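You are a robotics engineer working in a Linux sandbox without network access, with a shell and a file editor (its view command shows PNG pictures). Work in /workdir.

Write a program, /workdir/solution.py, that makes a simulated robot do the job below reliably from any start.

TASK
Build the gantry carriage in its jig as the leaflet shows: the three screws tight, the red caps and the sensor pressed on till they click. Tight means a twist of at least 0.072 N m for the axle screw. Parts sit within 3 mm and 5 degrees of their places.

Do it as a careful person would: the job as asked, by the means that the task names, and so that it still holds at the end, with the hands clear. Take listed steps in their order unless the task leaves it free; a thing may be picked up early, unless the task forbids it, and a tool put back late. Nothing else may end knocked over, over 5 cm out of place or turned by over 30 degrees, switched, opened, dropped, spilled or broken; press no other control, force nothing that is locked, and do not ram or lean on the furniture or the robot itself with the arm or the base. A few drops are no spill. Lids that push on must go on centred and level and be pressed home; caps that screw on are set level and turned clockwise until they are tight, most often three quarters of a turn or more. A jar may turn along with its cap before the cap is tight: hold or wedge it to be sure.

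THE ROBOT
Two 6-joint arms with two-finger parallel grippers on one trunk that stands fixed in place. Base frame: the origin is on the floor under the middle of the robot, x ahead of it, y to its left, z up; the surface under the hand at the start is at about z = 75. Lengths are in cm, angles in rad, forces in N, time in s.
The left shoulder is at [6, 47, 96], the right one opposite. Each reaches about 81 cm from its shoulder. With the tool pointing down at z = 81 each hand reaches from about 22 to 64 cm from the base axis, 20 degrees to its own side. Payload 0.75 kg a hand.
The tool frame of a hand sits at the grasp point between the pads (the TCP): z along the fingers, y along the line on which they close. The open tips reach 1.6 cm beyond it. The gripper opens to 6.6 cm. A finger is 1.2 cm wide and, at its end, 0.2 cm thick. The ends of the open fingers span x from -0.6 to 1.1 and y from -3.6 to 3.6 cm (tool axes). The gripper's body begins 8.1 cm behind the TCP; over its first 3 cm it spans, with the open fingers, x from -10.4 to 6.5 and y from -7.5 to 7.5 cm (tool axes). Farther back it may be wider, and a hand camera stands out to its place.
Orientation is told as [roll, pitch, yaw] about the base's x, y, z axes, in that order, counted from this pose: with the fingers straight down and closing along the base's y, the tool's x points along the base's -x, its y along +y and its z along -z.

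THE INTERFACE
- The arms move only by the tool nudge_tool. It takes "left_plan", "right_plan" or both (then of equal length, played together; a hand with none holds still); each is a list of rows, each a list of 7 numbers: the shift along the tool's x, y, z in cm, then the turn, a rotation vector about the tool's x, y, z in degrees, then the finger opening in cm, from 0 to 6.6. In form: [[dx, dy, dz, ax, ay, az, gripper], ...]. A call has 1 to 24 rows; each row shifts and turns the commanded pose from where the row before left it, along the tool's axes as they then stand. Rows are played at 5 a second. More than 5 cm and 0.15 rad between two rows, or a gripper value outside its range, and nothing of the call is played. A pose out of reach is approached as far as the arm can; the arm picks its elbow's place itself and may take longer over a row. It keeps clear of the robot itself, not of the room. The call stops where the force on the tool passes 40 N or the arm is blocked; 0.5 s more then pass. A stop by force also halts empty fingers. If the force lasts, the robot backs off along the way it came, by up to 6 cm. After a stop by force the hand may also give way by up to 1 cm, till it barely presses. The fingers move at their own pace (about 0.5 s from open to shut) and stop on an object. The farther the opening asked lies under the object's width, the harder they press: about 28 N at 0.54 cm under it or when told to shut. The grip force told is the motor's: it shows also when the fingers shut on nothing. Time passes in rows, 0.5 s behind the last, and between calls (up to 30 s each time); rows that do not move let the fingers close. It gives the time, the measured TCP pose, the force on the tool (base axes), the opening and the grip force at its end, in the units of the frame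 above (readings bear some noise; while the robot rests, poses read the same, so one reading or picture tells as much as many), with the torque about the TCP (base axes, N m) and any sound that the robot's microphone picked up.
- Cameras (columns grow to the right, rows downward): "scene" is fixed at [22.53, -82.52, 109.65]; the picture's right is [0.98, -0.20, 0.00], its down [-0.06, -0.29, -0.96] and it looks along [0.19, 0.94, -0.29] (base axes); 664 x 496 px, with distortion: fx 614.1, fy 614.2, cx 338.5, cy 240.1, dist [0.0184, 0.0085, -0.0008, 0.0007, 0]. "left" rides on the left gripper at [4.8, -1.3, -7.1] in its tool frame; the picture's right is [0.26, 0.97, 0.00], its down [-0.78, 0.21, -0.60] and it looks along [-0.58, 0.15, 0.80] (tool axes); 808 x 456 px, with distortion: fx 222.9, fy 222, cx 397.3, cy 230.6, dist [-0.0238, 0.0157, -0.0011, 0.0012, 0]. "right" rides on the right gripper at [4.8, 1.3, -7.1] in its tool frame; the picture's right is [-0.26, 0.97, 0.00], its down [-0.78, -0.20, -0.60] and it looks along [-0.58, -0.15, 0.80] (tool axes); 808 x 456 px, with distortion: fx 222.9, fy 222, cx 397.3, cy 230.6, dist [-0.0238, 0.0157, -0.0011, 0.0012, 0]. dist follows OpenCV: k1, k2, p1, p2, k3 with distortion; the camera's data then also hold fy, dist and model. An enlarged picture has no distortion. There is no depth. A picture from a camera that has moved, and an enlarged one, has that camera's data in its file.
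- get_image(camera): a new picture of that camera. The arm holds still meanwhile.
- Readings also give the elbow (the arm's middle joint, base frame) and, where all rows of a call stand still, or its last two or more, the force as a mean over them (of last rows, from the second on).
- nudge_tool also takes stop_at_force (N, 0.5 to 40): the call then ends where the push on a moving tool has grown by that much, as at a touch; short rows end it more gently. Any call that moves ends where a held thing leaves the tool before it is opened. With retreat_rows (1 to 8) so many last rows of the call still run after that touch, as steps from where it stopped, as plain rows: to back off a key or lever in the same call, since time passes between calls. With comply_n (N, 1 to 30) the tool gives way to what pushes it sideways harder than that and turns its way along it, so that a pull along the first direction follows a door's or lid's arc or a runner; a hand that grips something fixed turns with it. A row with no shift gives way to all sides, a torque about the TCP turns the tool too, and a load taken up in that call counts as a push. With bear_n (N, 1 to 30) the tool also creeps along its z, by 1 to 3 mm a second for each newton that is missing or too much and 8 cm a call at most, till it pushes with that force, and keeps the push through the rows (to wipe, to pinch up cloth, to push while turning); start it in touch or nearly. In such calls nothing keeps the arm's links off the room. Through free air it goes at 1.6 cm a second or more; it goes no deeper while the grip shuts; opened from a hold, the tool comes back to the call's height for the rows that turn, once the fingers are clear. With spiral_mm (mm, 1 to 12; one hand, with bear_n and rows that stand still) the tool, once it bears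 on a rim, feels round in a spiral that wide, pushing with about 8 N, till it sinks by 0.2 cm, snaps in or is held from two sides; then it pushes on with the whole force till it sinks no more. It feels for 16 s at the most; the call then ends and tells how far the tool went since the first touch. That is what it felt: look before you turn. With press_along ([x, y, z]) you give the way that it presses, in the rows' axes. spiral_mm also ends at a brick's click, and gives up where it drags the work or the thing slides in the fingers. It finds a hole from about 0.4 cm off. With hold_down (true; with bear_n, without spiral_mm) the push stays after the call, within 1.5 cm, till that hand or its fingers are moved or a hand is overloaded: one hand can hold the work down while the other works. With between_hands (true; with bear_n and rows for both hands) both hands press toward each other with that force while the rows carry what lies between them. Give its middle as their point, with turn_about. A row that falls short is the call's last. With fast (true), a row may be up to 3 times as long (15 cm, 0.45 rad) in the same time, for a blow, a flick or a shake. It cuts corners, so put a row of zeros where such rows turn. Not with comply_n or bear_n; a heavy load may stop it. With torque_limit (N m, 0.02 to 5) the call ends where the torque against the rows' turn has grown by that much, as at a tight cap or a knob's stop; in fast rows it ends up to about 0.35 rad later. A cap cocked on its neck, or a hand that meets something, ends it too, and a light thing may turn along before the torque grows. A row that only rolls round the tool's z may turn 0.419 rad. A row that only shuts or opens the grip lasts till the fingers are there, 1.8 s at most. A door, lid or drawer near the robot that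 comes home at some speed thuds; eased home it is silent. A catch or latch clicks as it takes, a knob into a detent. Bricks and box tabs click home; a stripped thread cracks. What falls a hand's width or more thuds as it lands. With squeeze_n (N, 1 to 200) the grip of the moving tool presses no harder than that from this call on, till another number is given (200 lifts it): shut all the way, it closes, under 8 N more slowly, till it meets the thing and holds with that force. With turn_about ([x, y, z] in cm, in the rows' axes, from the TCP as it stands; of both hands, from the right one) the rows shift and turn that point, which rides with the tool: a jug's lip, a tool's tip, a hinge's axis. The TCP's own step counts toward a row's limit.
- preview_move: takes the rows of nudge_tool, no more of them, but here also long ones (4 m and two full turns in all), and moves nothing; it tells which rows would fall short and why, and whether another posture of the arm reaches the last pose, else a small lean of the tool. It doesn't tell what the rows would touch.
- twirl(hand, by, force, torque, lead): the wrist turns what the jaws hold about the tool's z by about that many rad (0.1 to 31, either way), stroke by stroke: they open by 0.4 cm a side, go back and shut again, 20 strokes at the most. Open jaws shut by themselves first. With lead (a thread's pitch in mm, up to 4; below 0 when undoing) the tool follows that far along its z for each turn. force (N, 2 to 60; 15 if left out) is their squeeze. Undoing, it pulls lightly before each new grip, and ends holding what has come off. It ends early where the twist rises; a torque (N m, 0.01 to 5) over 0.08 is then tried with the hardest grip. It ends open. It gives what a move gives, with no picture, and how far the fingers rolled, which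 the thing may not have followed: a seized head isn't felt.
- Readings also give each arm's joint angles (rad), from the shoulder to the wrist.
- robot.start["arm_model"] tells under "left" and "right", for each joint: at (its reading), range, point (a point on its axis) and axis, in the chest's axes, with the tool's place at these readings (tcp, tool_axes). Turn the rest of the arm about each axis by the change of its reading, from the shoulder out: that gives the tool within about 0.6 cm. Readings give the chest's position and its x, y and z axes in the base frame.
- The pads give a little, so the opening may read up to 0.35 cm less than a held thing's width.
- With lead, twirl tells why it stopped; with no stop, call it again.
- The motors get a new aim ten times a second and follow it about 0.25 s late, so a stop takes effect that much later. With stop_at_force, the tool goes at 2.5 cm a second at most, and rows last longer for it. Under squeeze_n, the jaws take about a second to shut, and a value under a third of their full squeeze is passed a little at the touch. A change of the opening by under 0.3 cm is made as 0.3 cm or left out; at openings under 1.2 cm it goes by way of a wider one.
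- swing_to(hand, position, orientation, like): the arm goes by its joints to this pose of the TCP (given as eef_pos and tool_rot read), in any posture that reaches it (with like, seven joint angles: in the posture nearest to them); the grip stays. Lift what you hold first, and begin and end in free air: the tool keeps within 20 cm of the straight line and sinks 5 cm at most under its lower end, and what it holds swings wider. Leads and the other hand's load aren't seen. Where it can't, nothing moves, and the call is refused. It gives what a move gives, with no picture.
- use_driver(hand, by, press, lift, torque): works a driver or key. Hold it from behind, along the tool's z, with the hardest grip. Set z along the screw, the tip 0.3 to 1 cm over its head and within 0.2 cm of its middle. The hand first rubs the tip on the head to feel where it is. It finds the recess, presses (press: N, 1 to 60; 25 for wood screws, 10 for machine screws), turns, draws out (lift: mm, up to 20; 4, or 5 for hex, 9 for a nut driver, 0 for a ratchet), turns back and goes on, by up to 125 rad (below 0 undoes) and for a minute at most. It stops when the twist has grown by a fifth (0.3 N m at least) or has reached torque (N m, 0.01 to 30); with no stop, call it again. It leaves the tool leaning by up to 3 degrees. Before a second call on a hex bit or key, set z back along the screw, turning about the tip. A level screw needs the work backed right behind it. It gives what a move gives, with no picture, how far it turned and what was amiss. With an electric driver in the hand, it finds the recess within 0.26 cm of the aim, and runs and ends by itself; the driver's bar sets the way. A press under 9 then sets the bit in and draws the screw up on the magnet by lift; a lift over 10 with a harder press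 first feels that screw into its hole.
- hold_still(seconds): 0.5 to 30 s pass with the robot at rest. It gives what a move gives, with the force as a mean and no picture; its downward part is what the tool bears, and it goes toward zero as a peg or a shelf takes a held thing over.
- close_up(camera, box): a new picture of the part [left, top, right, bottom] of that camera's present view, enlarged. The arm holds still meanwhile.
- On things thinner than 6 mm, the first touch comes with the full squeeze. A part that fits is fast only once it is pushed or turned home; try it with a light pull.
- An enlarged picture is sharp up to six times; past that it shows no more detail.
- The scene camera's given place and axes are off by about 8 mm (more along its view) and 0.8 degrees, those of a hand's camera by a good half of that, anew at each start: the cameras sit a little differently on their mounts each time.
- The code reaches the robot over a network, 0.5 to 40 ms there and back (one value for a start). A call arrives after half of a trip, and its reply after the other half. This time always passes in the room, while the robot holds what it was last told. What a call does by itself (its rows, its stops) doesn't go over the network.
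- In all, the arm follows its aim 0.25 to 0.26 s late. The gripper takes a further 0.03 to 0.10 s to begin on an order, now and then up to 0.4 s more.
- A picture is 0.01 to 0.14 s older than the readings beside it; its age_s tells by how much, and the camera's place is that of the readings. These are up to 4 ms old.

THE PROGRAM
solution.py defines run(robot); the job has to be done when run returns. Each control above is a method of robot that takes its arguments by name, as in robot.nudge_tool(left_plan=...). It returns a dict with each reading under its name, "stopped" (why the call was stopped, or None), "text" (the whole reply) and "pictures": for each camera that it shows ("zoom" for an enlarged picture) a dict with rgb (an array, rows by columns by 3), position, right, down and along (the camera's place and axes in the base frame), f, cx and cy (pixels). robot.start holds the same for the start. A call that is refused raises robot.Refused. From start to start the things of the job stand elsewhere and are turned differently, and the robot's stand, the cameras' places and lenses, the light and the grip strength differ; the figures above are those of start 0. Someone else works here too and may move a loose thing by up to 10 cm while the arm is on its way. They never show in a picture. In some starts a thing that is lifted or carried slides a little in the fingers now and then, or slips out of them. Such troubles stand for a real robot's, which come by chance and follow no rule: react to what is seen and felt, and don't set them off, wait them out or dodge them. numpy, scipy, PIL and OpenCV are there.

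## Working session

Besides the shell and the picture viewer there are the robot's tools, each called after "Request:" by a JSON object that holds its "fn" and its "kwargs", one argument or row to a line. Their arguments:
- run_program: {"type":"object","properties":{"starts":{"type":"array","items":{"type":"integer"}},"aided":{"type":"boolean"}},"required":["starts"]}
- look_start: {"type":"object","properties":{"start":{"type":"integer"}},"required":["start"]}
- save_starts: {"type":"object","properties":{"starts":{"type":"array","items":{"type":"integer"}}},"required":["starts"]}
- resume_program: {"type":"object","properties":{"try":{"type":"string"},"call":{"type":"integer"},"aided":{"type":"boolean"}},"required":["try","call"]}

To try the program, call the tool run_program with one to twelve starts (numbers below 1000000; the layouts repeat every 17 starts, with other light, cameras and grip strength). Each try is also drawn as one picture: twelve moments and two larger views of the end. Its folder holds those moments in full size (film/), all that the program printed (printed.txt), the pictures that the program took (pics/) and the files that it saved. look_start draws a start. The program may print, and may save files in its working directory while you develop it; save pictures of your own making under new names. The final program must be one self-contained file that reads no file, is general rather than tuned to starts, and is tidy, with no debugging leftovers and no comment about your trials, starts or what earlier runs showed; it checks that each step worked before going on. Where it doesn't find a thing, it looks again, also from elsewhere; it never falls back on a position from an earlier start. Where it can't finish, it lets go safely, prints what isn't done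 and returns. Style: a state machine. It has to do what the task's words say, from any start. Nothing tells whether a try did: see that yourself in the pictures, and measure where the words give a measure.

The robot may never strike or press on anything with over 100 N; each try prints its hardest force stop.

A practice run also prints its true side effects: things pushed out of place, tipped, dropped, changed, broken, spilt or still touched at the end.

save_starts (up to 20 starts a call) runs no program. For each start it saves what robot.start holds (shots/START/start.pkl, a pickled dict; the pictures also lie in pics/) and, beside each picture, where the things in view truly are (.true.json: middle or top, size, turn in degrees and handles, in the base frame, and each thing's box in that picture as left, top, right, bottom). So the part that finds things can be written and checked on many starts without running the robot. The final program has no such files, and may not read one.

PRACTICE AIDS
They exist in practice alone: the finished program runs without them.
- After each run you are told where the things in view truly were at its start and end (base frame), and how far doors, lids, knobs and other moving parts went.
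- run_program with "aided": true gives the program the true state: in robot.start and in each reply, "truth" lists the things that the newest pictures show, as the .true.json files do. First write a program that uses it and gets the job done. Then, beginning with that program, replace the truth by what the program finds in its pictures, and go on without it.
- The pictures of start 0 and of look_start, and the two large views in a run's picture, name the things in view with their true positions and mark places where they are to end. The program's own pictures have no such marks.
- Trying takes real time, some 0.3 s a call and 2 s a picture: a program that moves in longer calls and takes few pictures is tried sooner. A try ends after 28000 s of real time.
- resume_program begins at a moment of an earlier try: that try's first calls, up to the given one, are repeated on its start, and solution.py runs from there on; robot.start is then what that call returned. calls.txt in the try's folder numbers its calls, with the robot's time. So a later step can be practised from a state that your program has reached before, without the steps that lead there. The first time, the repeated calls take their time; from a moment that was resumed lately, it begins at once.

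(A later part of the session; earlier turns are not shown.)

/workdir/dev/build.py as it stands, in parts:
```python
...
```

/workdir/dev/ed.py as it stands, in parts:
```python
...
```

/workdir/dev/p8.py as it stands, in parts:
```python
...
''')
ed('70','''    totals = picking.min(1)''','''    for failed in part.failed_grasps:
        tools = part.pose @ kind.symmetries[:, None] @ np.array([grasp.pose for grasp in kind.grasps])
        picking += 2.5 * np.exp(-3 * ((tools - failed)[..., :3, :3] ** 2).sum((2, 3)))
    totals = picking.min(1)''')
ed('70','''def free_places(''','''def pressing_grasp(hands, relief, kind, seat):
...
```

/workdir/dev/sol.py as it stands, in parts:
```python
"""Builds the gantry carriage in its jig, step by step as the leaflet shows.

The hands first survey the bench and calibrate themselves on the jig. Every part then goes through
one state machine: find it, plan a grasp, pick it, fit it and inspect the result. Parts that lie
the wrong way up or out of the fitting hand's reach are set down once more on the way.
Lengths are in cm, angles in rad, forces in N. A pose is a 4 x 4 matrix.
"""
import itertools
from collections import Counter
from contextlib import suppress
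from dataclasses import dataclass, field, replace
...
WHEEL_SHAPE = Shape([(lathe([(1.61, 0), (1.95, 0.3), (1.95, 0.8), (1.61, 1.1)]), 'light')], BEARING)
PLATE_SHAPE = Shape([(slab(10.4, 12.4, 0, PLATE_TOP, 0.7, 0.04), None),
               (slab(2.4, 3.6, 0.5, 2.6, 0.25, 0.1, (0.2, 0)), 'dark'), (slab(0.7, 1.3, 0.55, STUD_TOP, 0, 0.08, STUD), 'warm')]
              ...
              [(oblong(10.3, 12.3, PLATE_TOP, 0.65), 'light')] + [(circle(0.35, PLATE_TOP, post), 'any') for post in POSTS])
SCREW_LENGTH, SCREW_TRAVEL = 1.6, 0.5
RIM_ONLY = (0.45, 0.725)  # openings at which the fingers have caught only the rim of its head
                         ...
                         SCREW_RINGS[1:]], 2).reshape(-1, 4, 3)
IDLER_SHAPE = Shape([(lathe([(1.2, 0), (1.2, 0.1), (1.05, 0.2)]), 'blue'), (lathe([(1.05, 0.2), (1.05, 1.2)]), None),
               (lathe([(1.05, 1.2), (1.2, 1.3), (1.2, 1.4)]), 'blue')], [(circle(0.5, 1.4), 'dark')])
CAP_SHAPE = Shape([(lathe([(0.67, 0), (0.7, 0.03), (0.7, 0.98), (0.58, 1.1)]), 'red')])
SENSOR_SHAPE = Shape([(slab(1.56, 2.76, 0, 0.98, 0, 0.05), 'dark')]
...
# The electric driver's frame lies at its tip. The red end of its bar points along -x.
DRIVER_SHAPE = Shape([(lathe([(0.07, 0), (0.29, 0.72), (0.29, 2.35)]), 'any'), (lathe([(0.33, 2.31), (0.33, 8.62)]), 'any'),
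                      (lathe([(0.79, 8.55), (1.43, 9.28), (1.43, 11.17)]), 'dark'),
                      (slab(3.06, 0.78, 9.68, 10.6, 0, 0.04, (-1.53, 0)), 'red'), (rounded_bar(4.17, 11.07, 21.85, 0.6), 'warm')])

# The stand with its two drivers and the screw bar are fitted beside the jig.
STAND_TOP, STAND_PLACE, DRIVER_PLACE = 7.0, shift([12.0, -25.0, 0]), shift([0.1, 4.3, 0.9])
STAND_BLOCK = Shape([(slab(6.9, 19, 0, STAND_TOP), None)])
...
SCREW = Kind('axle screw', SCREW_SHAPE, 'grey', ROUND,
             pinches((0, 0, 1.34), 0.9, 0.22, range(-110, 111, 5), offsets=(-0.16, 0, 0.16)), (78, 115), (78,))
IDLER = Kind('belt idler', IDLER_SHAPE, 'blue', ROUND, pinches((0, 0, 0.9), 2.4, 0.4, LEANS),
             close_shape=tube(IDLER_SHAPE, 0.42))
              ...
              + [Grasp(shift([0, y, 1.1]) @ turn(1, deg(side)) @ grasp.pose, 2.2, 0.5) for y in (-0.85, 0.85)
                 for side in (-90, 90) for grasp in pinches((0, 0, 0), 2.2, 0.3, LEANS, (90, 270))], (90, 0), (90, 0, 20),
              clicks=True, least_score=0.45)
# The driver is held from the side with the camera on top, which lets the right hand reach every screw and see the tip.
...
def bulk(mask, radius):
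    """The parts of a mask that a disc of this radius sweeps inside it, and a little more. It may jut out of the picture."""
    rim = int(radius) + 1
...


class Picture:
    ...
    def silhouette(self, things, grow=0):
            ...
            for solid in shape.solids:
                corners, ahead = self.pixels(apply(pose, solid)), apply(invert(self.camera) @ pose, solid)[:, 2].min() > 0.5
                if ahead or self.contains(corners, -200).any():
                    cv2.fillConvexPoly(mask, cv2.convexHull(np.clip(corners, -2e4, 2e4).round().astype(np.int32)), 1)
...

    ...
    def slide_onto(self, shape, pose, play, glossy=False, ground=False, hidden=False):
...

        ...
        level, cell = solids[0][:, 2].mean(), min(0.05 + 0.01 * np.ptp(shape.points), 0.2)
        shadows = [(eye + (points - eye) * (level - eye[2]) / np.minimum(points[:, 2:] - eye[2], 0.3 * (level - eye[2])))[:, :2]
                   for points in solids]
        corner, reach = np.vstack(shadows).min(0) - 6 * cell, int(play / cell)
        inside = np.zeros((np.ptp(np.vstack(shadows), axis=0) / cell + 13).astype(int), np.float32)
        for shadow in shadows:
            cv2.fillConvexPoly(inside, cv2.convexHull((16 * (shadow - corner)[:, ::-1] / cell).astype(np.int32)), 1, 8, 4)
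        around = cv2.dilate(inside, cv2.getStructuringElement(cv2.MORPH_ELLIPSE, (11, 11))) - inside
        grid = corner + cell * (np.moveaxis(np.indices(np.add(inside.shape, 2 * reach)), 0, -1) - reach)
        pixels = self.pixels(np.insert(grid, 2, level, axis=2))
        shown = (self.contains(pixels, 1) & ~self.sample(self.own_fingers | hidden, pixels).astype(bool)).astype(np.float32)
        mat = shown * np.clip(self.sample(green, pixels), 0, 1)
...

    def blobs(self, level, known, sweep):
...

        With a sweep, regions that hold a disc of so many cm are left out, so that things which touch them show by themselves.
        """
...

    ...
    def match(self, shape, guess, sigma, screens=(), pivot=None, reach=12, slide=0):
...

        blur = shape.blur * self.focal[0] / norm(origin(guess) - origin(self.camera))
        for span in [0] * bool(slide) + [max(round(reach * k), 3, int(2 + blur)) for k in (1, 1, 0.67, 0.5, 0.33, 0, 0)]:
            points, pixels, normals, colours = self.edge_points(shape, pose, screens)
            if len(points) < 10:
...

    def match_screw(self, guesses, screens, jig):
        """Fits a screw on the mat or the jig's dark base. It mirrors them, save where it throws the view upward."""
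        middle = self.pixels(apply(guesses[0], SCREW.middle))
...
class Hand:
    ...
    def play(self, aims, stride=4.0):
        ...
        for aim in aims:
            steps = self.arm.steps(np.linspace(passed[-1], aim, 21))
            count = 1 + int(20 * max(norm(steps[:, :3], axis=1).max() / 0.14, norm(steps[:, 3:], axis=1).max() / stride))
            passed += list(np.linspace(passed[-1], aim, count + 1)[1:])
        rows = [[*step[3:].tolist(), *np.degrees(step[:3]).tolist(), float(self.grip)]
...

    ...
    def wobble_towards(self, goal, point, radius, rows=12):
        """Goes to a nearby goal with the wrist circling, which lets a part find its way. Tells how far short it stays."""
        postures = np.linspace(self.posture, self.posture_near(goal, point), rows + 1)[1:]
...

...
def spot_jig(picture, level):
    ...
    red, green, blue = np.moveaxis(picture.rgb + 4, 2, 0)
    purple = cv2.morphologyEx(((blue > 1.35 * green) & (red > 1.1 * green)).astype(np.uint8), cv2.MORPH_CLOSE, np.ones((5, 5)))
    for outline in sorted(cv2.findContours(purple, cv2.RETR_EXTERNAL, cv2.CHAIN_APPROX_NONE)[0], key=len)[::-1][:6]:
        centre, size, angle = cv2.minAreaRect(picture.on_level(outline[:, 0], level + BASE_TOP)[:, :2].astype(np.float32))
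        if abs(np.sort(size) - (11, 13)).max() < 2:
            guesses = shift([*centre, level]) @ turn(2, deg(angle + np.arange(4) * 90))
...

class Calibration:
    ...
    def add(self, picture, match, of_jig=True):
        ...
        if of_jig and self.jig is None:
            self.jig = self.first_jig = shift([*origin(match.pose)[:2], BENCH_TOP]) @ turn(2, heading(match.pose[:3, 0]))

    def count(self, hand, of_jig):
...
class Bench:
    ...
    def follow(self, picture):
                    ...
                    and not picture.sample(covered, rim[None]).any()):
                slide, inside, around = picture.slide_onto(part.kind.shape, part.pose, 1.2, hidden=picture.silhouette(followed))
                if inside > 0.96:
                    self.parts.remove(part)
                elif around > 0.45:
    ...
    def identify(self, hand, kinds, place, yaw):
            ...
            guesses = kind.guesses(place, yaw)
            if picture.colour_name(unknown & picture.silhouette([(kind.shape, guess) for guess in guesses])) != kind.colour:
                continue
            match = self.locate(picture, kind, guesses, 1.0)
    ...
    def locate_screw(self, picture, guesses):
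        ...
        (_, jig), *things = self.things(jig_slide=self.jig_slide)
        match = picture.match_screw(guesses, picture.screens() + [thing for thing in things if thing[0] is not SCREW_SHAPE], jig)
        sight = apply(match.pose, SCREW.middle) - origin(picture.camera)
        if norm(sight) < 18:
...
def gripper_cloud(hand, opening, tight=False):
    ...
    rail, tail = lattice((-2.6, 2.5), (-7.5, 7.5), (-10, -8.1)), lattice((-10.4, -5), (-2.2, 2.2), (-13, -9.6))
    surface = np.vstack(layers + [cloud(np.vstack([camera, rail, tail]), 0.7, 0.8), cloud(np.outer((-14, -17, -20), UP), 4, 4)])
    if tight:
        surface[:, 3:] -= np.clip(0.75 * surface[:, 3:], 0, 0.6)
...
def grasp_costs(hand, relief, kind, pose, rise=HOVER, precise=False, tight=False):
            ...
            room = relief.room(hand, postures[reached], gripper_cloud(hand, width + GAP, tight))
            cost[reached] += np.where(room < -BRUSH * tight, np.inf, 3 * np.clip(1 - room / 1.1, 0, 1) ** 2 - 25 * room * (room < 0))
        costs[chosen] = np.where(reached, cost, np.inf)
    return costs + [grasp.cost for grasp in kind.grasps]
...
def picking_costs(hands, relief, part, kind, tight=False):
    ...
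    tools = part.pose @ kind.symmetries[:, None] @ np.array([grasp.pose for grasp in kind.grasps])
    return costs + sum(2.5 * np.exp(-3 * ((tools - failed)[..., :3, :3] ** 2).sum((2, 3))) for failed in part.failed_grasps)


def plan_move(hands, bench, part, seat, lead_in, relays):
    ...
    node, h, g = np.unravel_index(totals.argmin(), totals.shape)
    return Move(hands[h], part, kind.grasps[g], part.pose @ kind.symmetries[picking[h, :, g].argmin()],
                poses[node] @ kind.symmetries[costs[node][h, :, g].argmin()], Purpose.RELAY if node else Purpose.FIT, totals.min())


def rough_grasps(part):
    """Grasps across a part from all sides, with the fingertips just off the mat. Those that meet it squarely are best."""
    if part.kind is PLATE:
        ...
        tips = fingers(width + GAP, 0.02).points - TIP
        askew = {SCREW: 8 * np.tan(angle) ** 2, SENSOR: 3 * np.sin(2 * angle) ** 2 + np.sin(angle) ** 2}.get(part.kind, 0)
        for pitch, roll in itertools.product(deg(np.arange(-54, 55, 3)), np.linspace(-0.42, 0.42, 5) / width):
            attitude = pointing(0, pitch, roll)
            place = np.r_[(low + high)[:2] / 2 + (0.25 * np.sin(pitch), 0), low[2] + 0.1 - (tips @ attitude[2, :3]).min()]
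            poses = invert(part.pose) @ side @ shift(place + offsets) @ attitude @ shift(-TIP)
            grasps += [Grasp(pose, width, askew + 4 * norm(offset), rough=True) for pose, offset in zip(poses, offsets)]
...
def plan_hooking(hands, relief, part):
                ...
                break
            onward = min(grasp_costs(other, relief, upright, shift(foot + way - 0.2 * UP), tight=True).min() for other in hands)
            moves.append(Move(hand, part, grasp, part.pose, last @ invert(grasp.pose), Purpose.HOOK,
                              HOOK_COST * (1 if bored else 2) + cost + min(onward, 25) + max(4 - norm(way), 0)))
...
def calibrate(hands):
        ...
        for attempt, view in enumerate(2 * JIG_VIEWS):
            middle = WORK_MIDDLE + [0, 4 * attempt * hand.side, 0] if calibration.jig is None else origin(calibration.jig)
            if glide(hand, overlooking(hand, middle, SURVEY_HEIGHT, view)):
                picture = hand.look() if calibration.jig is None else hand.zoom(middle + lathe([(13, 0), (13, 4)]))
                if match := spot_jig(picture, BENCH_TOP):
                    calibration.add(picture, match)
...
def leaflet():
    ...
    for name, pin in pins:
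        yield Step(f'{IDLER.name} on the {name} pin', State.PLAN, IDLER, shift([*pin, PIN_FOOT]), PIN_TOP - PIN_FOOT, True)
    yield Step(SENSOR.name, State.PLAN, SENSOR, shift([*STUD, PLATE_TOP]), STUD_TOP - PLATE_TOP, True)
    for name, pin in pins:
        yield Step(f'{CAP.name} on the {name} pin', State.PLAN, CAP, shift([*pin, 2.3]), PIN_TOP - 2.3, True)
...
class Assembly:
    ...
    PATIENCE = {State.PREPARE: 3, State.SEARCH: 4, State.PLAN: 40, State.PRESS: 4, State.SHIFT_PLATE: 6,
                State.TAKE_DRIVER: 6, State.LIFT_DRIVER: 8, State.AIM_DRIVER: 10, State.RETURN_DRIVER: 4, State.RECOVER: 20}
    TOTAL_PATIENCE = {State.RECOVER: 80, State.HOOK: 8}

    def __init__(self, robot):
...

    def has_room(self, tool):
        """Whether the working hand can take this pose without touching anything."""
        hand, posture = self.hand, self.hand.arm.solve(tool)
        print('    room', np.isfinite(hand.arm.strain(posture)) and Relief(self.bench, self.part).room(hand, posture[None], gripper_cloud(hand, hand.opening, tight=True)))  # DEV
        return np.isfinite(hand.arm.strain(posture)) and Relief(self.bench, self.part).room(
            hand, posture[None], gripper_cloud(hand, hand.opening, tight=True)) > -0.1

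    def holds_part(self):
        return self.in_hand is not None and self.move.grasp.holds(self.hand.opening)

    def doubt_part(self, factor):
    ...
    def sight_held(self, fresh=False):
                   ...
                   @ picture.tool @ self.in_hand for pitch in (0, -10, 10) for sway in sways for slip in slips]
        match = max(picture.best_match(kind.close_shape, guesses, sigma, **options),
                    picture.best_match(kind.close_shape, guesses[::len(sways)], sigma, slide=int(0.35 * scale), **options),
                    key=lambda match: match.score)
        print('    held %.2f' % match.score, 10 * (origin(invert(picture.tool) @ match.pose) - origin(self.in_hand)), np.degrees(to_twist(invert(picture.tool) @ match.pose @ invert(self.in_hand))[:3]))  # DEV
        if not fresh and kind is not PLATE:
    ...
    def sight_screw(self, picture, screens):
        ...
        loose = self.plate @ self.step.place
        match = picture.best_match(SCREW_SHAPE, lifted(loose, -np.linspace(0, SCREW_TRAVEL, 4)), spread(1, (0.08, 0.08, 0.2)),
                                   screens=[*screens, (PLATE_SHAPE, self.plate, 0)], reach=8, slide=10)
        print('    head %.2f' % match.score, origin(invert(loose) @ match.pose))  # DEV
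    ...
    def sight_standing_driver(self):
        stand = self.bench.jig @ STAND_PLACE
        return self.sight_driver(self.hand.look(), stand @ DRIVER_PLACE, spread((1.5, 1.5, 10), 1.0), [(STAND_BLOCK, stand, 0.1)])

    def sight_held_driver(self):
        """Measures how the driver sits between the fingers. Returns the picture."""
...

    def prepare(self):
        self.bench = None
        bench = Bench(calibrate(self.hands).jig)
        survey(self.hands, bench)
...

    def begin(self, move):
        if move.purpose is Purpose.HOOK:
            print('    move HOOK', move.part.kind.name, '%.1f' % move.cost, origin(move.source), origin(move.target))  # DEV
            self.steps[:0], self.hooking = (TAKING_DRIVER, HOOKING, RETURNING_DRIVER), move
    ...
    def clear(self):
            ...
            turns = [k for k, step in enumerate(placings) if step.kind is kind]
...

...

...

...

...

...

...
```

```bash
cd /workdir/dev; cp -r src src_bak_066; cp sol.py /tmp/sol_before.py; cat > p29.py <<'E'
from ed import *
cut('20','PLATE_SHAPE = Shape(','SCREW_LENGTH, SCREW_TRAVEL','''PIN_PROFILES = ([(0.4, PIN_FOOT), (0.4, PIN_TOP - 0.12), (0.28, PIN_TOP)], [(0.6, PLATE_TOP), (0.6, PIN_FOOT)])
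PLATE_SHAPE = Shape([(slab(10.4, 12.4, 0, PLATE_TOP, 0.7, 0.04), None),
                     (slab(2.4, 3.6, 0.5, 2.6, 0.25, 0.1, (0.2, 0)), 'dark'),
                     (slab(0.7, 1.3, 0.55, STUD_TOP, 0, 0.08, STUD), 'warm')]
                    + [(lathe(profile, pin), 'any') for pin in PINS for profile in PIN_PROFILES],
                    [(oblong(10.3, 12.3, PLATE_TOP, 0.65), 'light')]
                    + [(circle(0.35, PLATE_TOP, post), 'any') for post in POSTS])
''')
cut('20','IDLER_SHAPE = Shape(','CAP_SHAPE = Shape(','''IDLER_SHAPE = Shape([(lathe([(1.2, 0), (1.2, 0.1), (1.05, 0.2)]), 'blue'), (lathe([(1.05, 0.2), (1.05, 1.2)]), None),
                     (lathe([(1.05, 1.2), (1.2, 1.3), (1.2, 1.4)]), 'blue')], [(circle(0.5, 1.4), 'dark')])
''')
cut('20','DRIVER_SHAPE = Shape(','\n# The stand with','''DRIVER_SHAPE = Shape([(lathe([(0.07, 0), (0.29, 0.72), (0.29, 2.35)]), 'any'),
                      (lathe([(0.33, 2.31), (0.33, 8.62)]), 'any'),
                      (lathe([(0.79, 8.55), (1.43, 9.28), (1.43, 11.17)]), 'dark'),
                      (slab(3.06, 0.78, 9.68, 10.6, 0, 0.04, (-1.53, 0)), 'red'),
                      (rounded_bar(4.17, 11.07, 21.85, 0.6), 'warm')])
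''')
ed('25','''(90, 270))], (90, 0), (90, 0, 20),
              clicks=True, least_score=0.45)''','''(90, 270))],
              tips=(90, 0), rests=(90, 0, 20), clicks=True, least_score=0.45)''')
ed('25','offsets=(-0.16, 0, 0.16)), (78, 115), (78,))','offsets=(-0.16, 0, 0.16)),\n             tips=(78, 115), rests=(78,))')
ed('30','"""The parts of a mask that a disc of this radius sweeps inside it, and a little more. It may jut out of the picture."""',
 '"""The parts of a mask that a disc of this radius sweeps inside it, also across the picture\'s border."""')
ed('30','''                corners, ahead = self.pixels(apply(pose, solid)), apply(invert(self.camera) @ pose, solid)[:, 2].min() > 0.5
''','''                corners = self.pixels(apply(pose, solid))
                ahead = apply(invert(self.camera) @ pose, solid)[:, 2].min() > 0.5
''')
ed('30','''        shadows = [(eye + (points - eye) * (level - eye[2]) / np.minimum(points[:, 2:] - eye[2], 0.3 * (level - eye[2])))[:, :2]
                   for points in solids]
''','''        drop = level - eye[2]
        shadows = [(eye + (points - eye) * drop / np.minimum(points[:, 2:] - eye[2], 0.3 * drop))[:, :2]
                   for points in solids]
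''')
ed('30','''            cv2.fillConvexPoly(inside, cv2.convexHull((16 * (shadow - corner)[:, ::-1] / cell).astype(np.int32)), 1, 8, 4)
''','''            outline = cv2.convexHull((16 * (shadow - corner)[:, ::-1] / cell).astype(np.int32))
            cv2.fillConvexPoly(inside, outline, 1, cv2.LINE_8, 4)
''')
ed('30',"shown = (self.contains(pixels, 1) & ~self.sample(self.own_fingers | hidden, pixels).astype(bool)).astype(np.float32)",
 "shown = (self.contains(pixels, 1) & (self.sample(self.own_fingers | hidden, pixels) == 0)).astype(np.float32)")
ed('30','With a sweep, regions that hold a disc of so many cm are left out, so that things which touch them show by themselves.',
 'With a sweep, regions that hold a disc of so many cm are left out, so that what touches them shows by itself.')
ed('30','''        for span in [0] * bool(slide) + [max(round(reach * k), 3, int(2 + blur)) for k in (1, 1, 0.67, 0.5, 0.33, 0, 0)]:
''','''        spans = [max(round(reach * k), 3, int(2 + blur)) for k in (1, 1, 0.67, 0.5, 0.33, 0, 0)]
        for span in [0] + spans if slide else spans:
''')
cut('30','''
    def match_screw(''',None,'''

class ScrewFinder:
    """Finds a screw on the mat or the jig's dark base, which it mirrors save where it throws the view upward."""
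    NORMALS = np.cross(SCREW_FACETS[:, 2] - SCREW_FACETS[:, 0], SCREW_FACETS[:, 3] - SCREW_FACETS[:, 1])
    NORMALS /= norm(NORMALS, axis=1)[:, None]
    RECESS = SCREW_FACETS[:, :, 2].min(1) > SCREW_LENGTH

    def __init__(self, picture, point, screens, jig):
        """Cuts a window of 100 x 100 pixels around a point out of the picture."""
        self.picture, self.jig, self.middle = picture, jig, picture.pixels(point)
        self.scale = 25 * norm(point - origin(picture.camera)) / picture.focal[0]  # window pixels per pixel
        window = self.middle + (np.stack(np.meshgrid(np.arange(100), np.arange(100)), -1) - 50) / self.scale
        hidden = picture.silhouette([*screens, (JIG_TOP, jig)], 3)
        base = picture.silhouette([(JIG_BASE, jig)]) & ~hidden
        shine, red = np.clip(picture.strangeness - 0.5, 0, 1), picture.rgb[..., 0]
        if base.any():
            near = ndimage.distance_transform_edt(~base) < 15 / self.scale
            shine[near] *= np.clip(2.5 * (red[near] / (np.median(red[base]) + 1) - 1.25), 0, 1)
        self.shown = 1 - picture.sample((hidden | bulk(shine > 0.5, 17 / self.scale)).astype(np.float32), window)
        self.seen = cv2.GaussianBlur(picture.sample(shine, window), (0, 0), 1.2) * self.shown

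    def draw(self, pose):
        """How a screw at this pose would shine in the window."""
        view = SCREW.middle - apply(invert(pose), origin(self.picture.camera))
        facing = self.NORMALS @ view / norm(view)
        rising = (view / norm(view) - 2 * facing[:, None] * self.NORMALS) @ pose[2, :3]
        shade = np.where(self.RECESS, 1, np.clip(0.5 + 2 * rising, 0, 1))
        pixels = self.picture.pixels(apply(pose, SCREW_FACETS))
        corners = (16 * (100 + 2 * self.scale * (pixels - self.middle))).astype(np.int32)
        drawn = np.zeros((200, 200), np.float32)
        for k in np.flatnonzero(facing < 0)[::1 if view[2] < 0 else -1]:
            cv2.fillConvexPoly(drawn, corners[k], float(shade[k]), cv2.LINE_8, 4)
        return cv2.GaussianBlur(drawn, (0, 0), 2.4)[::2, ::2]

    def difference(self, pose):
        drawn = self.draw(pose)
        ends = apply(invert(self.jig) @ pose, np.outer((0, SCREW_LENGTH), UP))[:, :2]
        tip_on_base, head_on_base = (abs(ends) < JIG_BASE.points.max(0)[:2]).all(1)
        unlikely = head_on_base or tip_on_base != (pose[2, 2] < 0)  # only the base can raise its tip
        wrong = (drawn * self.shown - self.seen) ** 2 + 0.4 * (drawn * (1 - self.shown)) ** 2
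        return wrong.sum() / ((drawn ** 2).sum() + (self.seen ** 2).sum() + 1e-6) + 0.12 * unlikely

    def slid(self, guess):
        """The guess, slid to where it covers most of what shines."""
        drawn = self.draw(guess)[22:78, 22:78].copy()
        votes = (2 * cv2.matchTemplate(self.seen, drawn, cv2.TM_CCORR)
                 - cv2.matchTemplate(self.shown, drawn ** 2, cv2.TM_CCORR))
        slide = (np.array(cv2.minMaxLoc(votes)[3]) - 22) / self.scale
        before, after = self.picture.on_level([self.middle, self.middle + slide], origin(guess)[2])
        return min(guess, shift(after - before) @ guess, key=self.difference)

    def refined(self, guess):
        pivot = shift(apply(guess, SCREW.middle))

        def moved(move):
            return pivot @ shift([move[0], move[1], 0]) @ turn(2, move[2]) @ invert(pivot) @ guess

        fit = minimize(lambda move: self.difference(moved(move)), np.zeros(3), method='Nelder-Mead',
                       options=dict(initial_simplex=0.2 * np.eye(4, 3), xatol=0.005, fatol=0.001))
        return Match(moved(fit.x), 1 - 1.5 * fit.fun)

    def best_match(self, guesses):
        likely = sorted(map(self.slid, guesses), key=self.difference)[:3]
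        return max(map(self.refined, likely), key=lambda match: match.score)


''')
ed('60','''        match = picture.match_screw(guesses, picture.screens() + [thing for thing in things if thing[0] is not SCREW_SHAPE], jig)
''','''        screens = picture.screens() + [thing for thing in things if thing[0] is not SCREW_SHAPE]
        match = ScrewFinder(picture, apply(guesses[0], SCREW.middle), screens, jig).best_match(guesses)
''')
ed('40','''            steps = self.arm.steps(np.linspace(passed[-1], aim, 21))
            count = 1 + int(20 * max(norm(steps[:, :3], axis=1).max() / 0.14, norm(steps[:, 3:], axis=1).max() / stride))
''','''            turns, shifts = norm(self.arm.steps(np.linspace(passed[-1], aim, 21)).reshape(-1, 2, 3), axis=2).T
            count = 1 + int(20 * max(turns.max() / 0.14, shifts.max() / stride))
''')
ed('40','"""Goes to a nearby goal with the wrist circling, which lets a part find its way. Tells how far short it stays."""',
 '"""Goes to a nearby goal with the wrist circling, so that a part finds its way. Tells how far short it stays."""')
ed('50','''    purple = cv2.morphologyEx(((blue > 1.35 * green) & (red > 1.1 * green)).astype(np.uint8), cv2.MORPH_CLOSE, np.ones((5, 5)))
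''','''    purple = ((blue > 1.35 * green) & (red > 1.1 * green)).astype(np.uint8)
    purple = cv2.morphologyEx(purple, cv2.MORPH_CLOSE, np.ones((5, 5)))
''')
ed('50','''        centre, size, angle = cv2.minAreaRect(picture.on_level(outline[:, 0], level + BASE_TOP)[:, :2].astype(np.float32))
''','''        points = picture.on_level(outline[:, 0], level + BASE_TOP)
        centre, size, angle = cv2.minAreaRect(points[:, :2].astype(np.float32))
''')
ed('50','''            self.jig = self.first_jig = shift([*origin(match.pose)[:2], BENCH_TOP]) @ turn(2, heading(match.pose[:3, 0]))
''','''            place, yaw = np.r_[origin(match.pose)[:2], BENCH_TOP], heading(match.pose[:3, 0])
            self.jig = self.first_jig = shift(place) @ turn(2, yaw)
''')
ed('60','''                slide, inside, around = picture.slide_onto(part.kind.shape, part.pose, 1.2, hidden=picture.silhouette(followed))
''','''                slide, inside, around = picture.slide_onto(part.kind.shape, part.pose, 1.2,
                                                           hidden=picture.silhouette(followed))
''')
ed('60','''            if picture.colour_name(unknown & picture.silhouette([(kind.shape, guess) for guess in guesses])) != kind.colour:
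''','''            region = unknown & picture.silhouette([(kind.shape, guess) for guess in guesses])
            if picture.colour_name(region) != kind.colour:
''')
ed('65','''    surface = np.vstack(layers + [cloud(np.vstack([camera, rail, tail]), 0.7, 0.8), cloud(np.outer((-14, -17, -20), UP), 4, 4)])
''','''    wrist = np.outer((-14, -17, -20), UP)
    surface = np.vstack(layers + [cloud(np.vstack([camera, rail, tail]), 0.7, 0.8), cloud(wrist, 4, 4)])
''')
ed('70','''            cost[reached] += np.where(room < -BRUSH * tight, np.inf, 3 * np.clip(1 - room / 1.1, 0, 1) ** 2 - 25 * room * (room < 0))
''','''            narrowness = 3 * np.clip(1 - room / 1.1, 0, 1) ** 2 - 25 * np.minimum(room, 0)
            cost[reached] += np.where(room < -BRUSH * tight, np.inf, narrowness)
''')
ed('70','''    return costs + sum(2.5 * np.exp(-3 * ((tools - failed)[..., :3, :3] ** 2).sum((2, 3))) for failed in part.failed_grasps)
''','''    for failed in part.failed_grasps:
        costs += 2.5 * np.exp(-3 * ((tools - failed)[..., :3, :3] ** 2).sum((2, 3)))
    return costs
''')
ed('70','''    return Move(hands[h], part, kind.grasps[g], part.pose @ kind.symmetries[picking[h, :, g].argmin()],
                poses[node] @ kind.symmetries[costs[node][h, :, g].argmin()], Purpose.RELAY if node else Purpose.FIT, totals.min())
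''','''    source = part.pose @ kind.symmetries[picking[h, :, g].argmin()]
    target = poses[node] @ kind.symmetries[costs[node][h, :, g].argmin()]
    return Move(hands[h], part, kind.grasps[g], source, target, Purpose.RELAY if node else Purpose.FIT, totals.min())
''')
ed('70','"""Grasps across a part from all sides, with the fingertips just off the mat. Those that meet it squarely are best."""',
 '"""Grasps across a part from all sides, with the fingertips just off the mat. Square ones are best."""')
ed('70','''        askew = {SCREW: 8 * np.tan(angle) ** 2, SENSOR: 3 * np.sin(2 * angle) ** 2 + np.sin(angle) ** 2}.get(part.kind, 0)
''','''        askew = {SCREW: 8 * np.tan(angle) ** 2,
                 SENSOR: 3 * np.sin(2 * angle) ** 2 + np.sin(angle) ** 2}.get(part.kind, 0)
''')
ed('70','''            place = np.r_[(low + high)[:2] / 2 + (0.25 * np.sin(pitch), 0), low[2] + 0.1 - (tips @ attitude[2, :3]).min()]
''','''            height = low[2] + 0.1 - (tips @ attitude[2, :3]).min()
            place = np.r_[(low + high)[:2] / 2 + (0.25 * np.sin(pitch), 0), height]
''')
ed('70','''            onward = min(grasp_costs(other, relief, upright, shift(foot + way - 0.2 * UP), tight=True).min() for other in hands)
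''','''            place = shift(foot + way - 0.2 * UP)
            onward = min(grasp_costs(other, relief, upright, place, tight=True).min() for other in hands)
''')
ed('80','''            middle = WORK_MIDDLE + [0, 4 * attempt * hand.side, 0] if calibration.jig is None else origin(calibration.jig)
            if glide(hand, overlooking(hand, middle, SURVEY_HEIGHT, view)):
                picture = hand.look() if calibration.jig is None else hand.zoom(middle + lathe([(13, 0), (13, 4)]))
''','''            found = calibration.jig is not None
            middle = origin(calibration.jig) if found else WORK_MIDDLE + [0, 4 * attempt * hand.side, 0]
            if glide(hand, overlooking(hand, middle, SURVEY_HEIGHT, view)):
                picture = hand.zoom(middle + lathe([(13, 0), (13, 4)])) if found else hand.look()
''')
ed('85','''        yield Step(f'{IDLER.name} on the {name} pin', State.PLAN, IDLER, shift([*pin, PIN_FOOT]), PIN_TOP - PIN_FOOT, True)
''','''        yield Step(f'{IDLER.name} on the {name} pin', State.PLAN, IDLER, shift([*pin, PIN_FOOT]), PIN_TOP - PIN_FOOT,
                   True)
''')
ed('90','''                State.TAKE_DRIVER: 6, State.LIFT_DRIVER: 8, State.AIM_DRIVER: 10, State.RETURN_DRIVER: 4, State.RECOVER: 20}
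''','''                State.TAKE_DRIVER: 6, State.LIFT_DRIVER: 8, State.AIM_DRIVER: 10, State.RETURN_DRIVER: 4,
                State.RECOVER: 20}
''')
ed('90','''        match = max(picture.best_match(kind.close_shape, guesses, sigma, **options),
                    picture.best_match(kind.close_shape, guesses[::len(sways)], sigma, slide=int(0.35 * scale), **options),
                    key=lambda match: match.score)
''','''        near = picture.best_match(kind.close_shape, guesses, sigma, **options)
        slid = picture.best_match(kind.close_shape, guesses[::len(sways)], sigma, slide=int(0.35 * scale), **options)
        match = max(near, slid, key=lambda match: match.score)
''')
ed('90','''        match = picture.best_match(SCREW_SHAPE, lifted(loose, -np.linspace(0, SCREW_TRAVEL, 4)), spread(1, (0.08, 0.08, 0.2)),
''','''        guesses = lifted(loose, -np.linspace(0, SCREW_TRAVEL, 4))
        match = picture.best_match(SCREW_SHAPE, guesses, spread(1, (0.08, 0.08, 0.2)),
''')
ed('90','''        return self.sight_driver(self.hand.look(), stand @ DRIVER_PLACE, spread((1.5, 1.5, 10), 1.0), [(STAND_BLOCK, stand, 0.1)])
''','''        return self.sight_driver(self.hand.look(), stand @ DRIVER_PLACE, spread((1.5, 1.5, 10), 1.0),
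                                 [(STAND_BLOCK, stand, 0.1)])
''')
ed('90','''            gone = [part for part in self.bench.loose() if all(step.kind is not part.kind for step in placings[turns[0]:])]
''','''            later = {step.kind for step in placings[turns[0]:]}
            gone = [part for part in self.bench.loose() if part.kind not in later]
''')
ed('90','''        for planner, limit in ((partial(fitting, relays=False), RELAY_COST + 2), (partial(fitting, relays=True), np.inf),
                               (plan_freeing, np.inf)):
''','''        for planner, limit in ((partial(fitting, relays=False), RELAY_COST + 2),
                               (partial(fitting, relays=True), np.inf), (plan_freeing, np.inf)):
''')
ed('90','''        return State.SET_DOWN if move.purpose is Purpose.RELAY else State.LAY_PLATE if self.part.kind is PLATE else State.FIT
''','''        if move.purpose is Purpose.RELAY:
            return State.SET_DOWN
        return State.LAY_PLATE if self.part.kind is PLATE else State.FIT
''')
ed('90','''        hand.follow(hand.arm.solve(lifted(tool, heights[heights >= min(-hand.miss(tool, TIP)[5], heights[-1])])), push=0)
''','''        heights = heights[heights >= min(-hand.miss(tool, TIP)[5], heights[-1])]
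        hand.follow(hand.arm.solve(lifted(tool, heights)), push=0)
''')
ed('90','''        hand.settle(moved_to(attitude, origin(self.plate @ head) + 1.2 * UP) @ invert(self.in_hand), origin(self.in_hand),
                    across=0.15, height=0.25, tries=3)
''','''        tool = moved_to(attitude, origin(self.plate @ head) + 1.2 * UP) @ invert(self.in_hand)
        hand.settle(tool, origin(self.in_hand), across=0.15, height=0.25, tries=3)
''')
ed('90','''        driver = picture.tool @ self.in_hand
        driver = picture.match(DRIVER_SHAPE, driver, spread((0.3, 0.3, 0.2), 0.03), reach=8, pivot=lifted(driver, 10)).pose
''','''        driver, sigma = picture.tool @ self.in_hand, spread((0.3, 0.3, 0.2), 0.03)
        driver = picture.match(DRIVER_SHAPE, driver, sigma, reach=8, pivot=lifted(driver, 10)).pose
''')
ed('90','"""Draws a part into the open with the tip of the driver. One that does not show where it should is sought anew."""',
 '"""Draws a part into the open with the driver\'s tip. One that does not show where it should is sought anew."""')
ed('90','''    print('Not done: ' + '; '.join(step.name for step in assembly.steps) if assembly.steps else 'The carriage is built.')''',
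'''    left = [step.name for step in assembly.steps]
    print('Not done: ' + '; '.join(left) if left else 'The carriage is built.')''')
cut('90','    def has_room(self, tool):','    def holds_part(self):','''    def has_room(self, tool):
        """Whether the working hand can take this pose without touching anything."""
        hand, posture = self.hand, self.hand.arm.solve(tool)
        if not np.isfinite(hand.arm.strain(posture)):
            return False
        surface = gripper_cloud(hand, hand.opening, tight=True)
        print('    room', Relief(self.bench, self.part).room(hand, posture[None], surface))  # DEV
        return Relief(self.bench, self.part).room(hand, posture[None], surface)[0] > -0.1

''')
# docstrings of the states
ed('90','    def prepare(self):\n','    def prepare(self):\n        """Calibrates the hands and surveys the bench."""\n')
ed('90','    def begin(self, move):\n','    def begin(self, move):\n        """Takes up a planned move and returns its first state."""\n')
ed('90','    def approach(self):\n','    def approach(self):\n        """Brings the open hand over the part and sees that it still lies as planned."""\n')
ed('90','    def pick(self):\n','    def pick(self):\n        """Grips and lifts the part, and sees that it has come along."""\n')
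ed('90','    def set_down(self):\n','    def set_down(self):\n        """Sets the part down on the bench, from where it is picked anew."""\n')
ed('90','    def fit(self):\n','    def fit(self):\n        """Puts the held part in its place, aiming anew whenever it is held up."""\n')
ed('90','    def lay_plate(self):\n','    def lay_plate(self):\n        """Lays the held plate on the posts."""\n')
cut('10','"""Builds the gantry','import itertools','''"""Builds the gantry carriage in its jig, step by step as the leaflet shows.

The hands first calibrate themselves on the jig and survey the bench. One state machine (Assembly)
then takes every part in its turn: find it, plan a grasp, pick it, fit it and inspect the result.
Parts that lie the wrong way up or out of the fitting hand's reach are set down once more on the
way. The screws are tightened with the electric driver until its clutch clicks, and the sensor and
the caps are pressed on until they click.
Lengths are in cm, angles in rad, forces in N. A pose is a 4 x 4 matrix.
"""
''')
E
python3 p29.py; python3 build.py; grep -v "# DEV$" sol.py > /tmp/f.py; wc -l /tmp/f.py; python3 unused.py; grep -n ".\{121,\}" src/*.py | grep -v "# DEV$" | cut -c1-200; grep -n "match_screw" *.py | cut -c1-120
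```

```text
2350 /tmp/f.py
unused ['run', '_']
dbg.py:22:_match=Picture.match; _ms=Picture.match_screw
dbg.py:24:Picture.match_screw=lambda self,*a,**k: note(self,'axle screw',_ms(self,*a,**k))
final_062.py:688:    def match_screw(self, guesses, screens, jig):
final_062.py:1170:        match = picture.match_screw(guesses, picture.screens() + [thing for thing in things if thing[0
mock.py:33:    Picture.match_screw=lambda self,guesses,*a,**k: Match(guesses[0],0.9)
p2.py:105:        match = picture.match_screw(guesses, screens)
p2.py:107:        match = picture.match_screw(guesses, picture.screens() + others)
p29.py:48:    def match_screw(''',None,'''
p29.py:116:ed('60','''        match = picture.match_screw(guesses, picture.screens() + [thing for thing in things if thi
p3.py:58:        match = picture.match_screw(guesses, picture.screens() + others)
t19.py:10:        m=P.match_screw([SCREW.lying(mid,heading(pose[:3,2])+k,tip) for k in (0,)],P.screens())
t20.py:10:    poses.append(P.match_screw([SCREW.lying(mid,heading(pose[:3,2]),78)],P.screens()).pose)
t4.py:11:    t=time.time(); m=p.match_screw([SCREW.lying(place,y,tip) for y in np.arange(12)*np.pi/6 for tip in SCREW.ti
t60.py:8:    m=p.match_screw([g],p.screens(),jig); print(i,m.score,apply(m.pose,SCREW.middle),m.pose[:3,2])
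t70.py:18:            new=Picture.match_screw; M.Picture.match_screw.__globals__['JIG_TOP']; Picture.match_screw=M.Pictu
```

```bash
cd /workdir/dev; python3 - <<'E'
s=open('dbg.py').read()
s=s.replace("_ms=Picture.match_screw","_ms=ScrewFinder.best_match").replace("Picture.match_screw=lambda self,*a,**k: note(self,'axle screw',_ms(self,*a,**k))","ScrewFinder.best_match=lambda self,*a,**k: note(self.picture,'axle screw',_ms(self,*a,**k))")
open('dbg.py','w').write(s)
s=open('mock.py').read()
s=s.replace("Picture.match_screw=lambda self,guesses,*a,**k: Match(guesses[0],0.9)","ScrewFinder.__init__=lambda *a: None; ScrewFinder.best_match=lambda self,guesses: Match(guesses[0],0.9)")
open('mock.py','w').write(s)
E
cat mock.py | head -70; cat bn.py | head -40
```

```text
# dry run of the state machine on a kinematic stand-in: catches plain programming errors
import sys,traceback
from bn import *
import builtins
class Mock:
    class Refused(Exception): pass
    def __init__(s,start):
        s.start=start; s.pose={}; s.w={}; s.calls=0
        for n,side in(('left',1),('right',-1)):
            s.pose[n]=shift([29,45*side,103])@pointing(0); s.w[n]=0.
    def reply(s,stopped=None,text=''):
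        s.calls+=1; r=dict(text=text,stopped=stopped,time_s=0,pictures={k:s.start['pictures']['left'] for k in('left','right','zoom')})
        for n in s.pose:
            r[n+'_eef_pos']=origin(s.pose[n]); r[n+'_tool_rot']=Rotation.from_matrix((s.pose[n]@pointing(0))[:3,:3]).as_euler('xyz')
            r[n+'_width']=s.w[n]; r[n+'_contact_force']=np.zeros(3); r[n+'_ft_torque']=np.zeros(3)
        return r
    def swing_to(s,hand,position,orientation,like):
        assert np.isfinite(position).all()
        p=shift(position); p[:3,:3]=Rotation.from_euler('xyz',orientation).as_matrix(); s.pose[hand]=p@pointing(0); return s.reply()
    def nudge_tool(s,left_plan=None,right_plan=None,**k):
        n='left' if left_plan else 'right'; rows=left_plan or right_plan; assert len(rows)<=24 and np.isfinite(rows).all()
        for r in rows: s.pose[n]=s.pose[n]@from_twist(np.r_[deg(r[3:6]),r[:3]]); assert 0<=r[6]<=6.6
        g=rows[-1][6]; st=A.state.name
        if g==0 and A.move and st not in('PRESS','INSPECT','DRAG'): g=A.move.grasp.width-0.12
        s.w[n]=g
        return s.reply('torque' if 'torque_limit' in k else None,'click' if st in('PRESS','DRIVE') else '')
    def get_image(s,**k): return s.reply()
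    close_up=get_image
for run in sys.argv[1:]:
    hands,B=bench(int(run)); R=Mock(pickle.load(open(f'/workdir/shots/0/start.pkl','rb'))); A=Assembly(R); A.bench=B; A.state=State.NEXT_STEP
    Picture.__init__=dbg_init=__import__('dbg')._init
    Picture.match=lambda self,shape,guess,*a,**k: Match(guess,0.9)
    ScrewFinder.__init__=lambda *a: None; ScrewFinder.best_match=lambda self,guesses: Match(guesses[0],0.9)
    Picture.slide_onto=lambda *a,**k:(np.zeros(3),0,1)
    Bench.scan=lambda *a,**k:None; Friction.offset=lambda *a:np.zeros(6); Hand.COMPLIANCE=Hand.COMPLIANCE*0.01
    GAPS={}
    sol.survey=lambda hands,bench,offset=0,near=None,**k: near is not None and bench.parts.append(Part(A.part.kind,A.part.pose))
    from off import truth
    T=np.array([t['centre'] for t in truth(int(run)) if 'screw' in t['name']]).reshape(-1,3)
    for p in B.loose(SCREW): p.credit=0.9 if len(T) and norm(T-p.middle,axis=1).min()<1.2 else 0.5 if norm((p.middle-origin(B.fittings[BAR_SHAPE]))[:2])>9 else 0.3
    sol.print=lambda *a: builtins.print(*a) if a[0][0]!=' ' or a[0]=='    move' and (a[4] or float(a[5])>14) or 'no move' in a[0] else None
    for h in A.hands: h.read(R.reply()); h.anchor()
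    t0=time.time(); seq=[]
    while A.state is not State.DONE: seq.append(A.state.name); A.advance()
    print(run,'left',len(A.steps),'calls',R.calls,'%.0fs'%(time.time()-t0),{k:v for k,v in Counter(seq).items() if k in('RECOVER','SEARCH','SET_DOWN','DRAG')},flush=True)
from dbg import *
import sol
sol.print=lambda *a:None
KN={k.name:k for k in KINDS}; BN=pickle.load(open('/workdir/dev/benches.pkl','rb'))
class R0: start=pickle.load(open('/workdir/shots/0/start.pkl','rb'))
def bench(L):
    d=BN[L]; B=Bench(d['jig']); B.parts=[Part(KN[n],p) for n,p in d['parts']]; B.carving.shown=d['shown']; B.carving.views=d['views']
    for p in B.parts: p.pose=p.kind.settled(p.pose,B.level)
    hands=[Hand(R0,'left'),Hand(R0,'right')]
    for h in hands: h.joints=parked(h)
    return hands,B
def built(B):
    return [Part(s.kind,(B.jig@shift(4.5*UP) if s.on_plate else B.jig)@s.place,True) for s in leaflet() if s.kind and s.gap is None]
```

```bash
cd /workdir/dev; cat > t87.py <<'E'
# old against new build on stored pictures
import sys,pickle,importlib.util,numpy as np,cv2
def mod(n,p):
    sp=importlib.util.spec_from_file_location(n,p); m=importlib.util.module_from_spec(sp); sys.modules[n]=m; sp.loader.exec_module(m); m.print=lambda *a:None; return m
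O,N=mod('o','/tmp/sol_before.py'),mod('n','/workdir/dev/sol.py')
D=pickle.load(open('/workdir/runs/064_start213/data.pkl','rb'))
class R: start=D['start']
res=[]
for M in (O,N):
    B=M.Bench(D['jig']); out=[]
    for i,p in enumerate(D['pics'][:90]):
        h=M.Hand(R,p['hand']); h.joints,h.opening,h.calibration=p['joints'],p['opening'],p['cal']
        d=dict(p['data']); d['rgb']=cv2.imread(f'/workdir/runs/064_start213/img/{i}.jpg'); P=M.Picture(h,d)
        for name,pose,score in p['fits'][:1]:
            k={k.name:k for k in M.KINDS}.get(name)
            if k: m=B.locate(P,k,k.guesses(np.r_[M.apply(pose,k.middle)[:2],B.level],0.),1.0); out.append(np.r_[m.pose.ravel(),m.score,np.hstack(P.slide_onto(k.shape,pose,1.0))])
            if name=='jig' and i<14: m=M.spot_jig(P,75.); out.append(np.r_[m.pose.ravel(),m.score,np.zeros(5)] if m else np.zeros(22))
    res.append(np.array(out))
print(res[0].shape,abs(res[0]-res[1]).max())
E
python3 t87.py; (timeout 500 python3 mock.py 3 0 > /tmp/m1.txt 2>&1 &) ; timeout 500 python3 mock.py 9 16; sleep 5; cat /tmp/m1.txt
```

```text
(50, 22) 0.02847089158147753
    move right axle screw RELAY rough 5.4 [47.28 -3.11 76.07] [ 27.78 -23.08  76.07] tilts [18, 18]
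    move right axle screw RELAY rough 5.3 [ 40.08 -25.84  75.26] [ 35.57 -36.78  75.26] tilts [45, 45]
9 left 0 calls 750 42s {'SET_DOWN': 5}
    move right axle screw RELAY rough 32.2 [62.42 -3.54 75.22] [ 35.65 -24.93  75.22] tilts [52, 52]
    move right home sensor RELAY  16.6 [ 41.32 -16.14  75.78] [ 35.13 -17.06  75.78] tilts [10, 10]
16 left 0 calls 762 53s {'SET_DOWN': 5}
/workdir/dev/sol.py:867: UserWarning: Gimbal lock detected. Setting third angle to zero since it is not possible to uniquely determine all angles.
  self.read(self.robot.nudge_tool(**{self.name + '_plan': rows[first:first + 24]}))
/workdir/dev/sol.py:981: UserWarning: Gimbal lock detected. Setting third angle to zero since it is not possible to uniquely determine all angles.
  return Picture(self, self.robot.get_image(camera=self.name)['pictures'][self.name])
    move right round spacer RELAY rough 5.2 [56.07 -5.45 75.  ] [ 33.28 -36.    75.  ] tilts [37, 37]
    move right idler cap RELAY rough 3.1 [ 51.16 -10.07  75.  ] [ 28.5  -23.14  75.  ] tilts [12, 12]
3 left 0 calls 729 42s {'SET_DOWN': 3}
    move left home sensor RELAY  16.4 [27.49  7.79 75.86] [48.55 26.25 75.86] tilts [10, 10]
0 left 0 calls 748 44s {'SET_DOWN': 5}/workdir/dev/sol.py:867: UserWarning: Gimbal lock detected. Setting third angle to zero since it is not possible to uniquely determine all angles.
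  self.read(self.robot.nudge_tool(**{self.name + '_plan': rows[first:first + 24]}))
/workdir/dev/sol.py:981: UserWarning: Gimbal lock detected. Setting third angle to zero since it is not possible to uniquely determine all angles.
  return Picture(self, self.robot.get_image(camera=self.name)['pictures'][self.name])
```

```bash
cd /workdir/dev; cat >> t87.py <<'E'
d=abs(res[0]-res[1]); print([(i,int(r.argmax()),round(r.max(),4)) for i,r in enumerate(d) if r.max()>1e-9])
E
python3 t87.py; grep -h -A14 "RELAY rough" ../runs/064_start237/log.txt ../runs/063_start220/log.txt ../runs/063_start203/log.txt ../runs/063_start186/log.txt| grep "move\|felt\|gripped\|: " | cut -c1-150
```

```text
(50, 22) 0.02847089158147753
[(34, 11, np.float64(0.0285)), (35, 11, np.float64(0.0003)), (37, 11, np.float64(0.0144)), (38, 5, np.float64(0.0125)), (40, 11, np.float64(0.002)), (41, 11, np.float64(0.0035))]
    move right axle screw RELAY rough 28.6 [62.31 -3.57 75.28] [ 38.02 -19.79  75.28] tilts [52, 52]
    move right axle screw RELAY rough 32.1 [62.56 -3.59 75.23] [37.63 -9.63 75.23] tilts [52, 52]
    move right axle screw RELAY rough 33.3 [62.39 -3.62 75.23] [37.64 -9.62 75.23] tilts [52, 52]
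    move right axle screw RELAY rough 24.4 [62.96 -4.01 75.23] [37.33 -9.98 75.23] tilts [43, 43]
    move right axle screw RELAY rough 27.4 [62.95 -4.03 75.23] [37.33 -9.98 75.23] tilts [52, 52]
    move right axle screw RELAY rough 24.0 [63.19 -3.87 75.23] [37.35 -9.94 75.23] tilts [45, 45]
    move right axle screw RELAY rough 32.9 [63.28 -3.9  75.23] [37.35 -9.95 75.23] tilts [45, 45]
    move right axle screw RELAY rough 23.3 [63.33 -3.8  75.23] [37.35 -9.95 75.23] tilts [49, 49]
    move right axle screw RELAY rough 28.6 [63.17 -3.84 75.23] [37.35 -9.95 75.23] tilts [45, 45]
    move right axle screw RELAY rough 31.1 [63.24 -3.88 75.23] [37.35 -9.94 75.23] tilts [45, 45]
    move right axle screw RELAY rough 29.8 [63.22 -3.89 75.23] [37.35 -9.94 75.23] tilts [45, 45]
    move right axle screw RELAY rough 29.4 [63.22 -3.78 75.23] [37.34 -9.96 75.23] tilts [49, 49]
    move right axle screw RELAY rough 25.9 [63.19 -3.89 75.23] [37.62 -9.64 75.23] tilts [45, 45]
laying the parts ready: the right hand cannot get there
    move right axle screw RELAY rough 28.4 [63.19 -3.89 75.23] [37.62 -9.64 75.23] tilts [45, 45]
laying the parts ready: the right hand cannot get there
    move left round spacer FIT  1.5 [47.55 34.22 75.01] [48.4  10.11 76.41] tilts [20, 20]
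lower round spacer on the rear left post: the right hand has no free way
    move right axle screw RELAY rough 28.7 [62.45 -3.62 75.26] [37.63 -9.63 75.26] tilts [52, 52]
    move right axle screw RELAY rough 33.3 [62.36 -3.51 75.26] [37.64 -9.62 75.26] tilts [52, 52]
    move left axle screw RELAY rough 6.7 [31.53 36.59 75.26] [38.81 35.8  75.26] tilts [30, 30]
    move right axle screw RELAY rough 23.3 [62.88 -4.09 75.26] [37.34 -9.97 75.26] tilts [52, 52]
    move right axle screw RELAY rough 27.0 [62.75 -4.1  75.26] [37.34 -9.96 75.26] tilts [42, 42]
      !! 288  ['right hand out of reach, approached as far as the arm can: row 2 (row 2: joint 2 at its end (1 is at the shoulder); short by 0.4 cm an
    move right axle screw RELAY rough 27.3 [62.94 -3.96 75.26] [37.42 -9.83 75.26] tilts [46, 46]
    move right axle screw RELAY rough 27.9 [62.25 -3.6  75.23] [37.61 -9.65 75.23] tilts [43, 43]
    move right axle screw RELAY rough 32.7 [62.36 -3.56 75.23] [37.65 -9.62 75.23] tilts [52, 52]
    move right axle screw RELAY rough 35.1 [62.34 -3.56 75.23] [37.64 -9.62 75.23] tilts [52, 52]
    move right axle screw RELAY rough 28.9 [62.67 -4.41 75.23] [37.42 -9.83 75.23] tilts [43, 43]
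```

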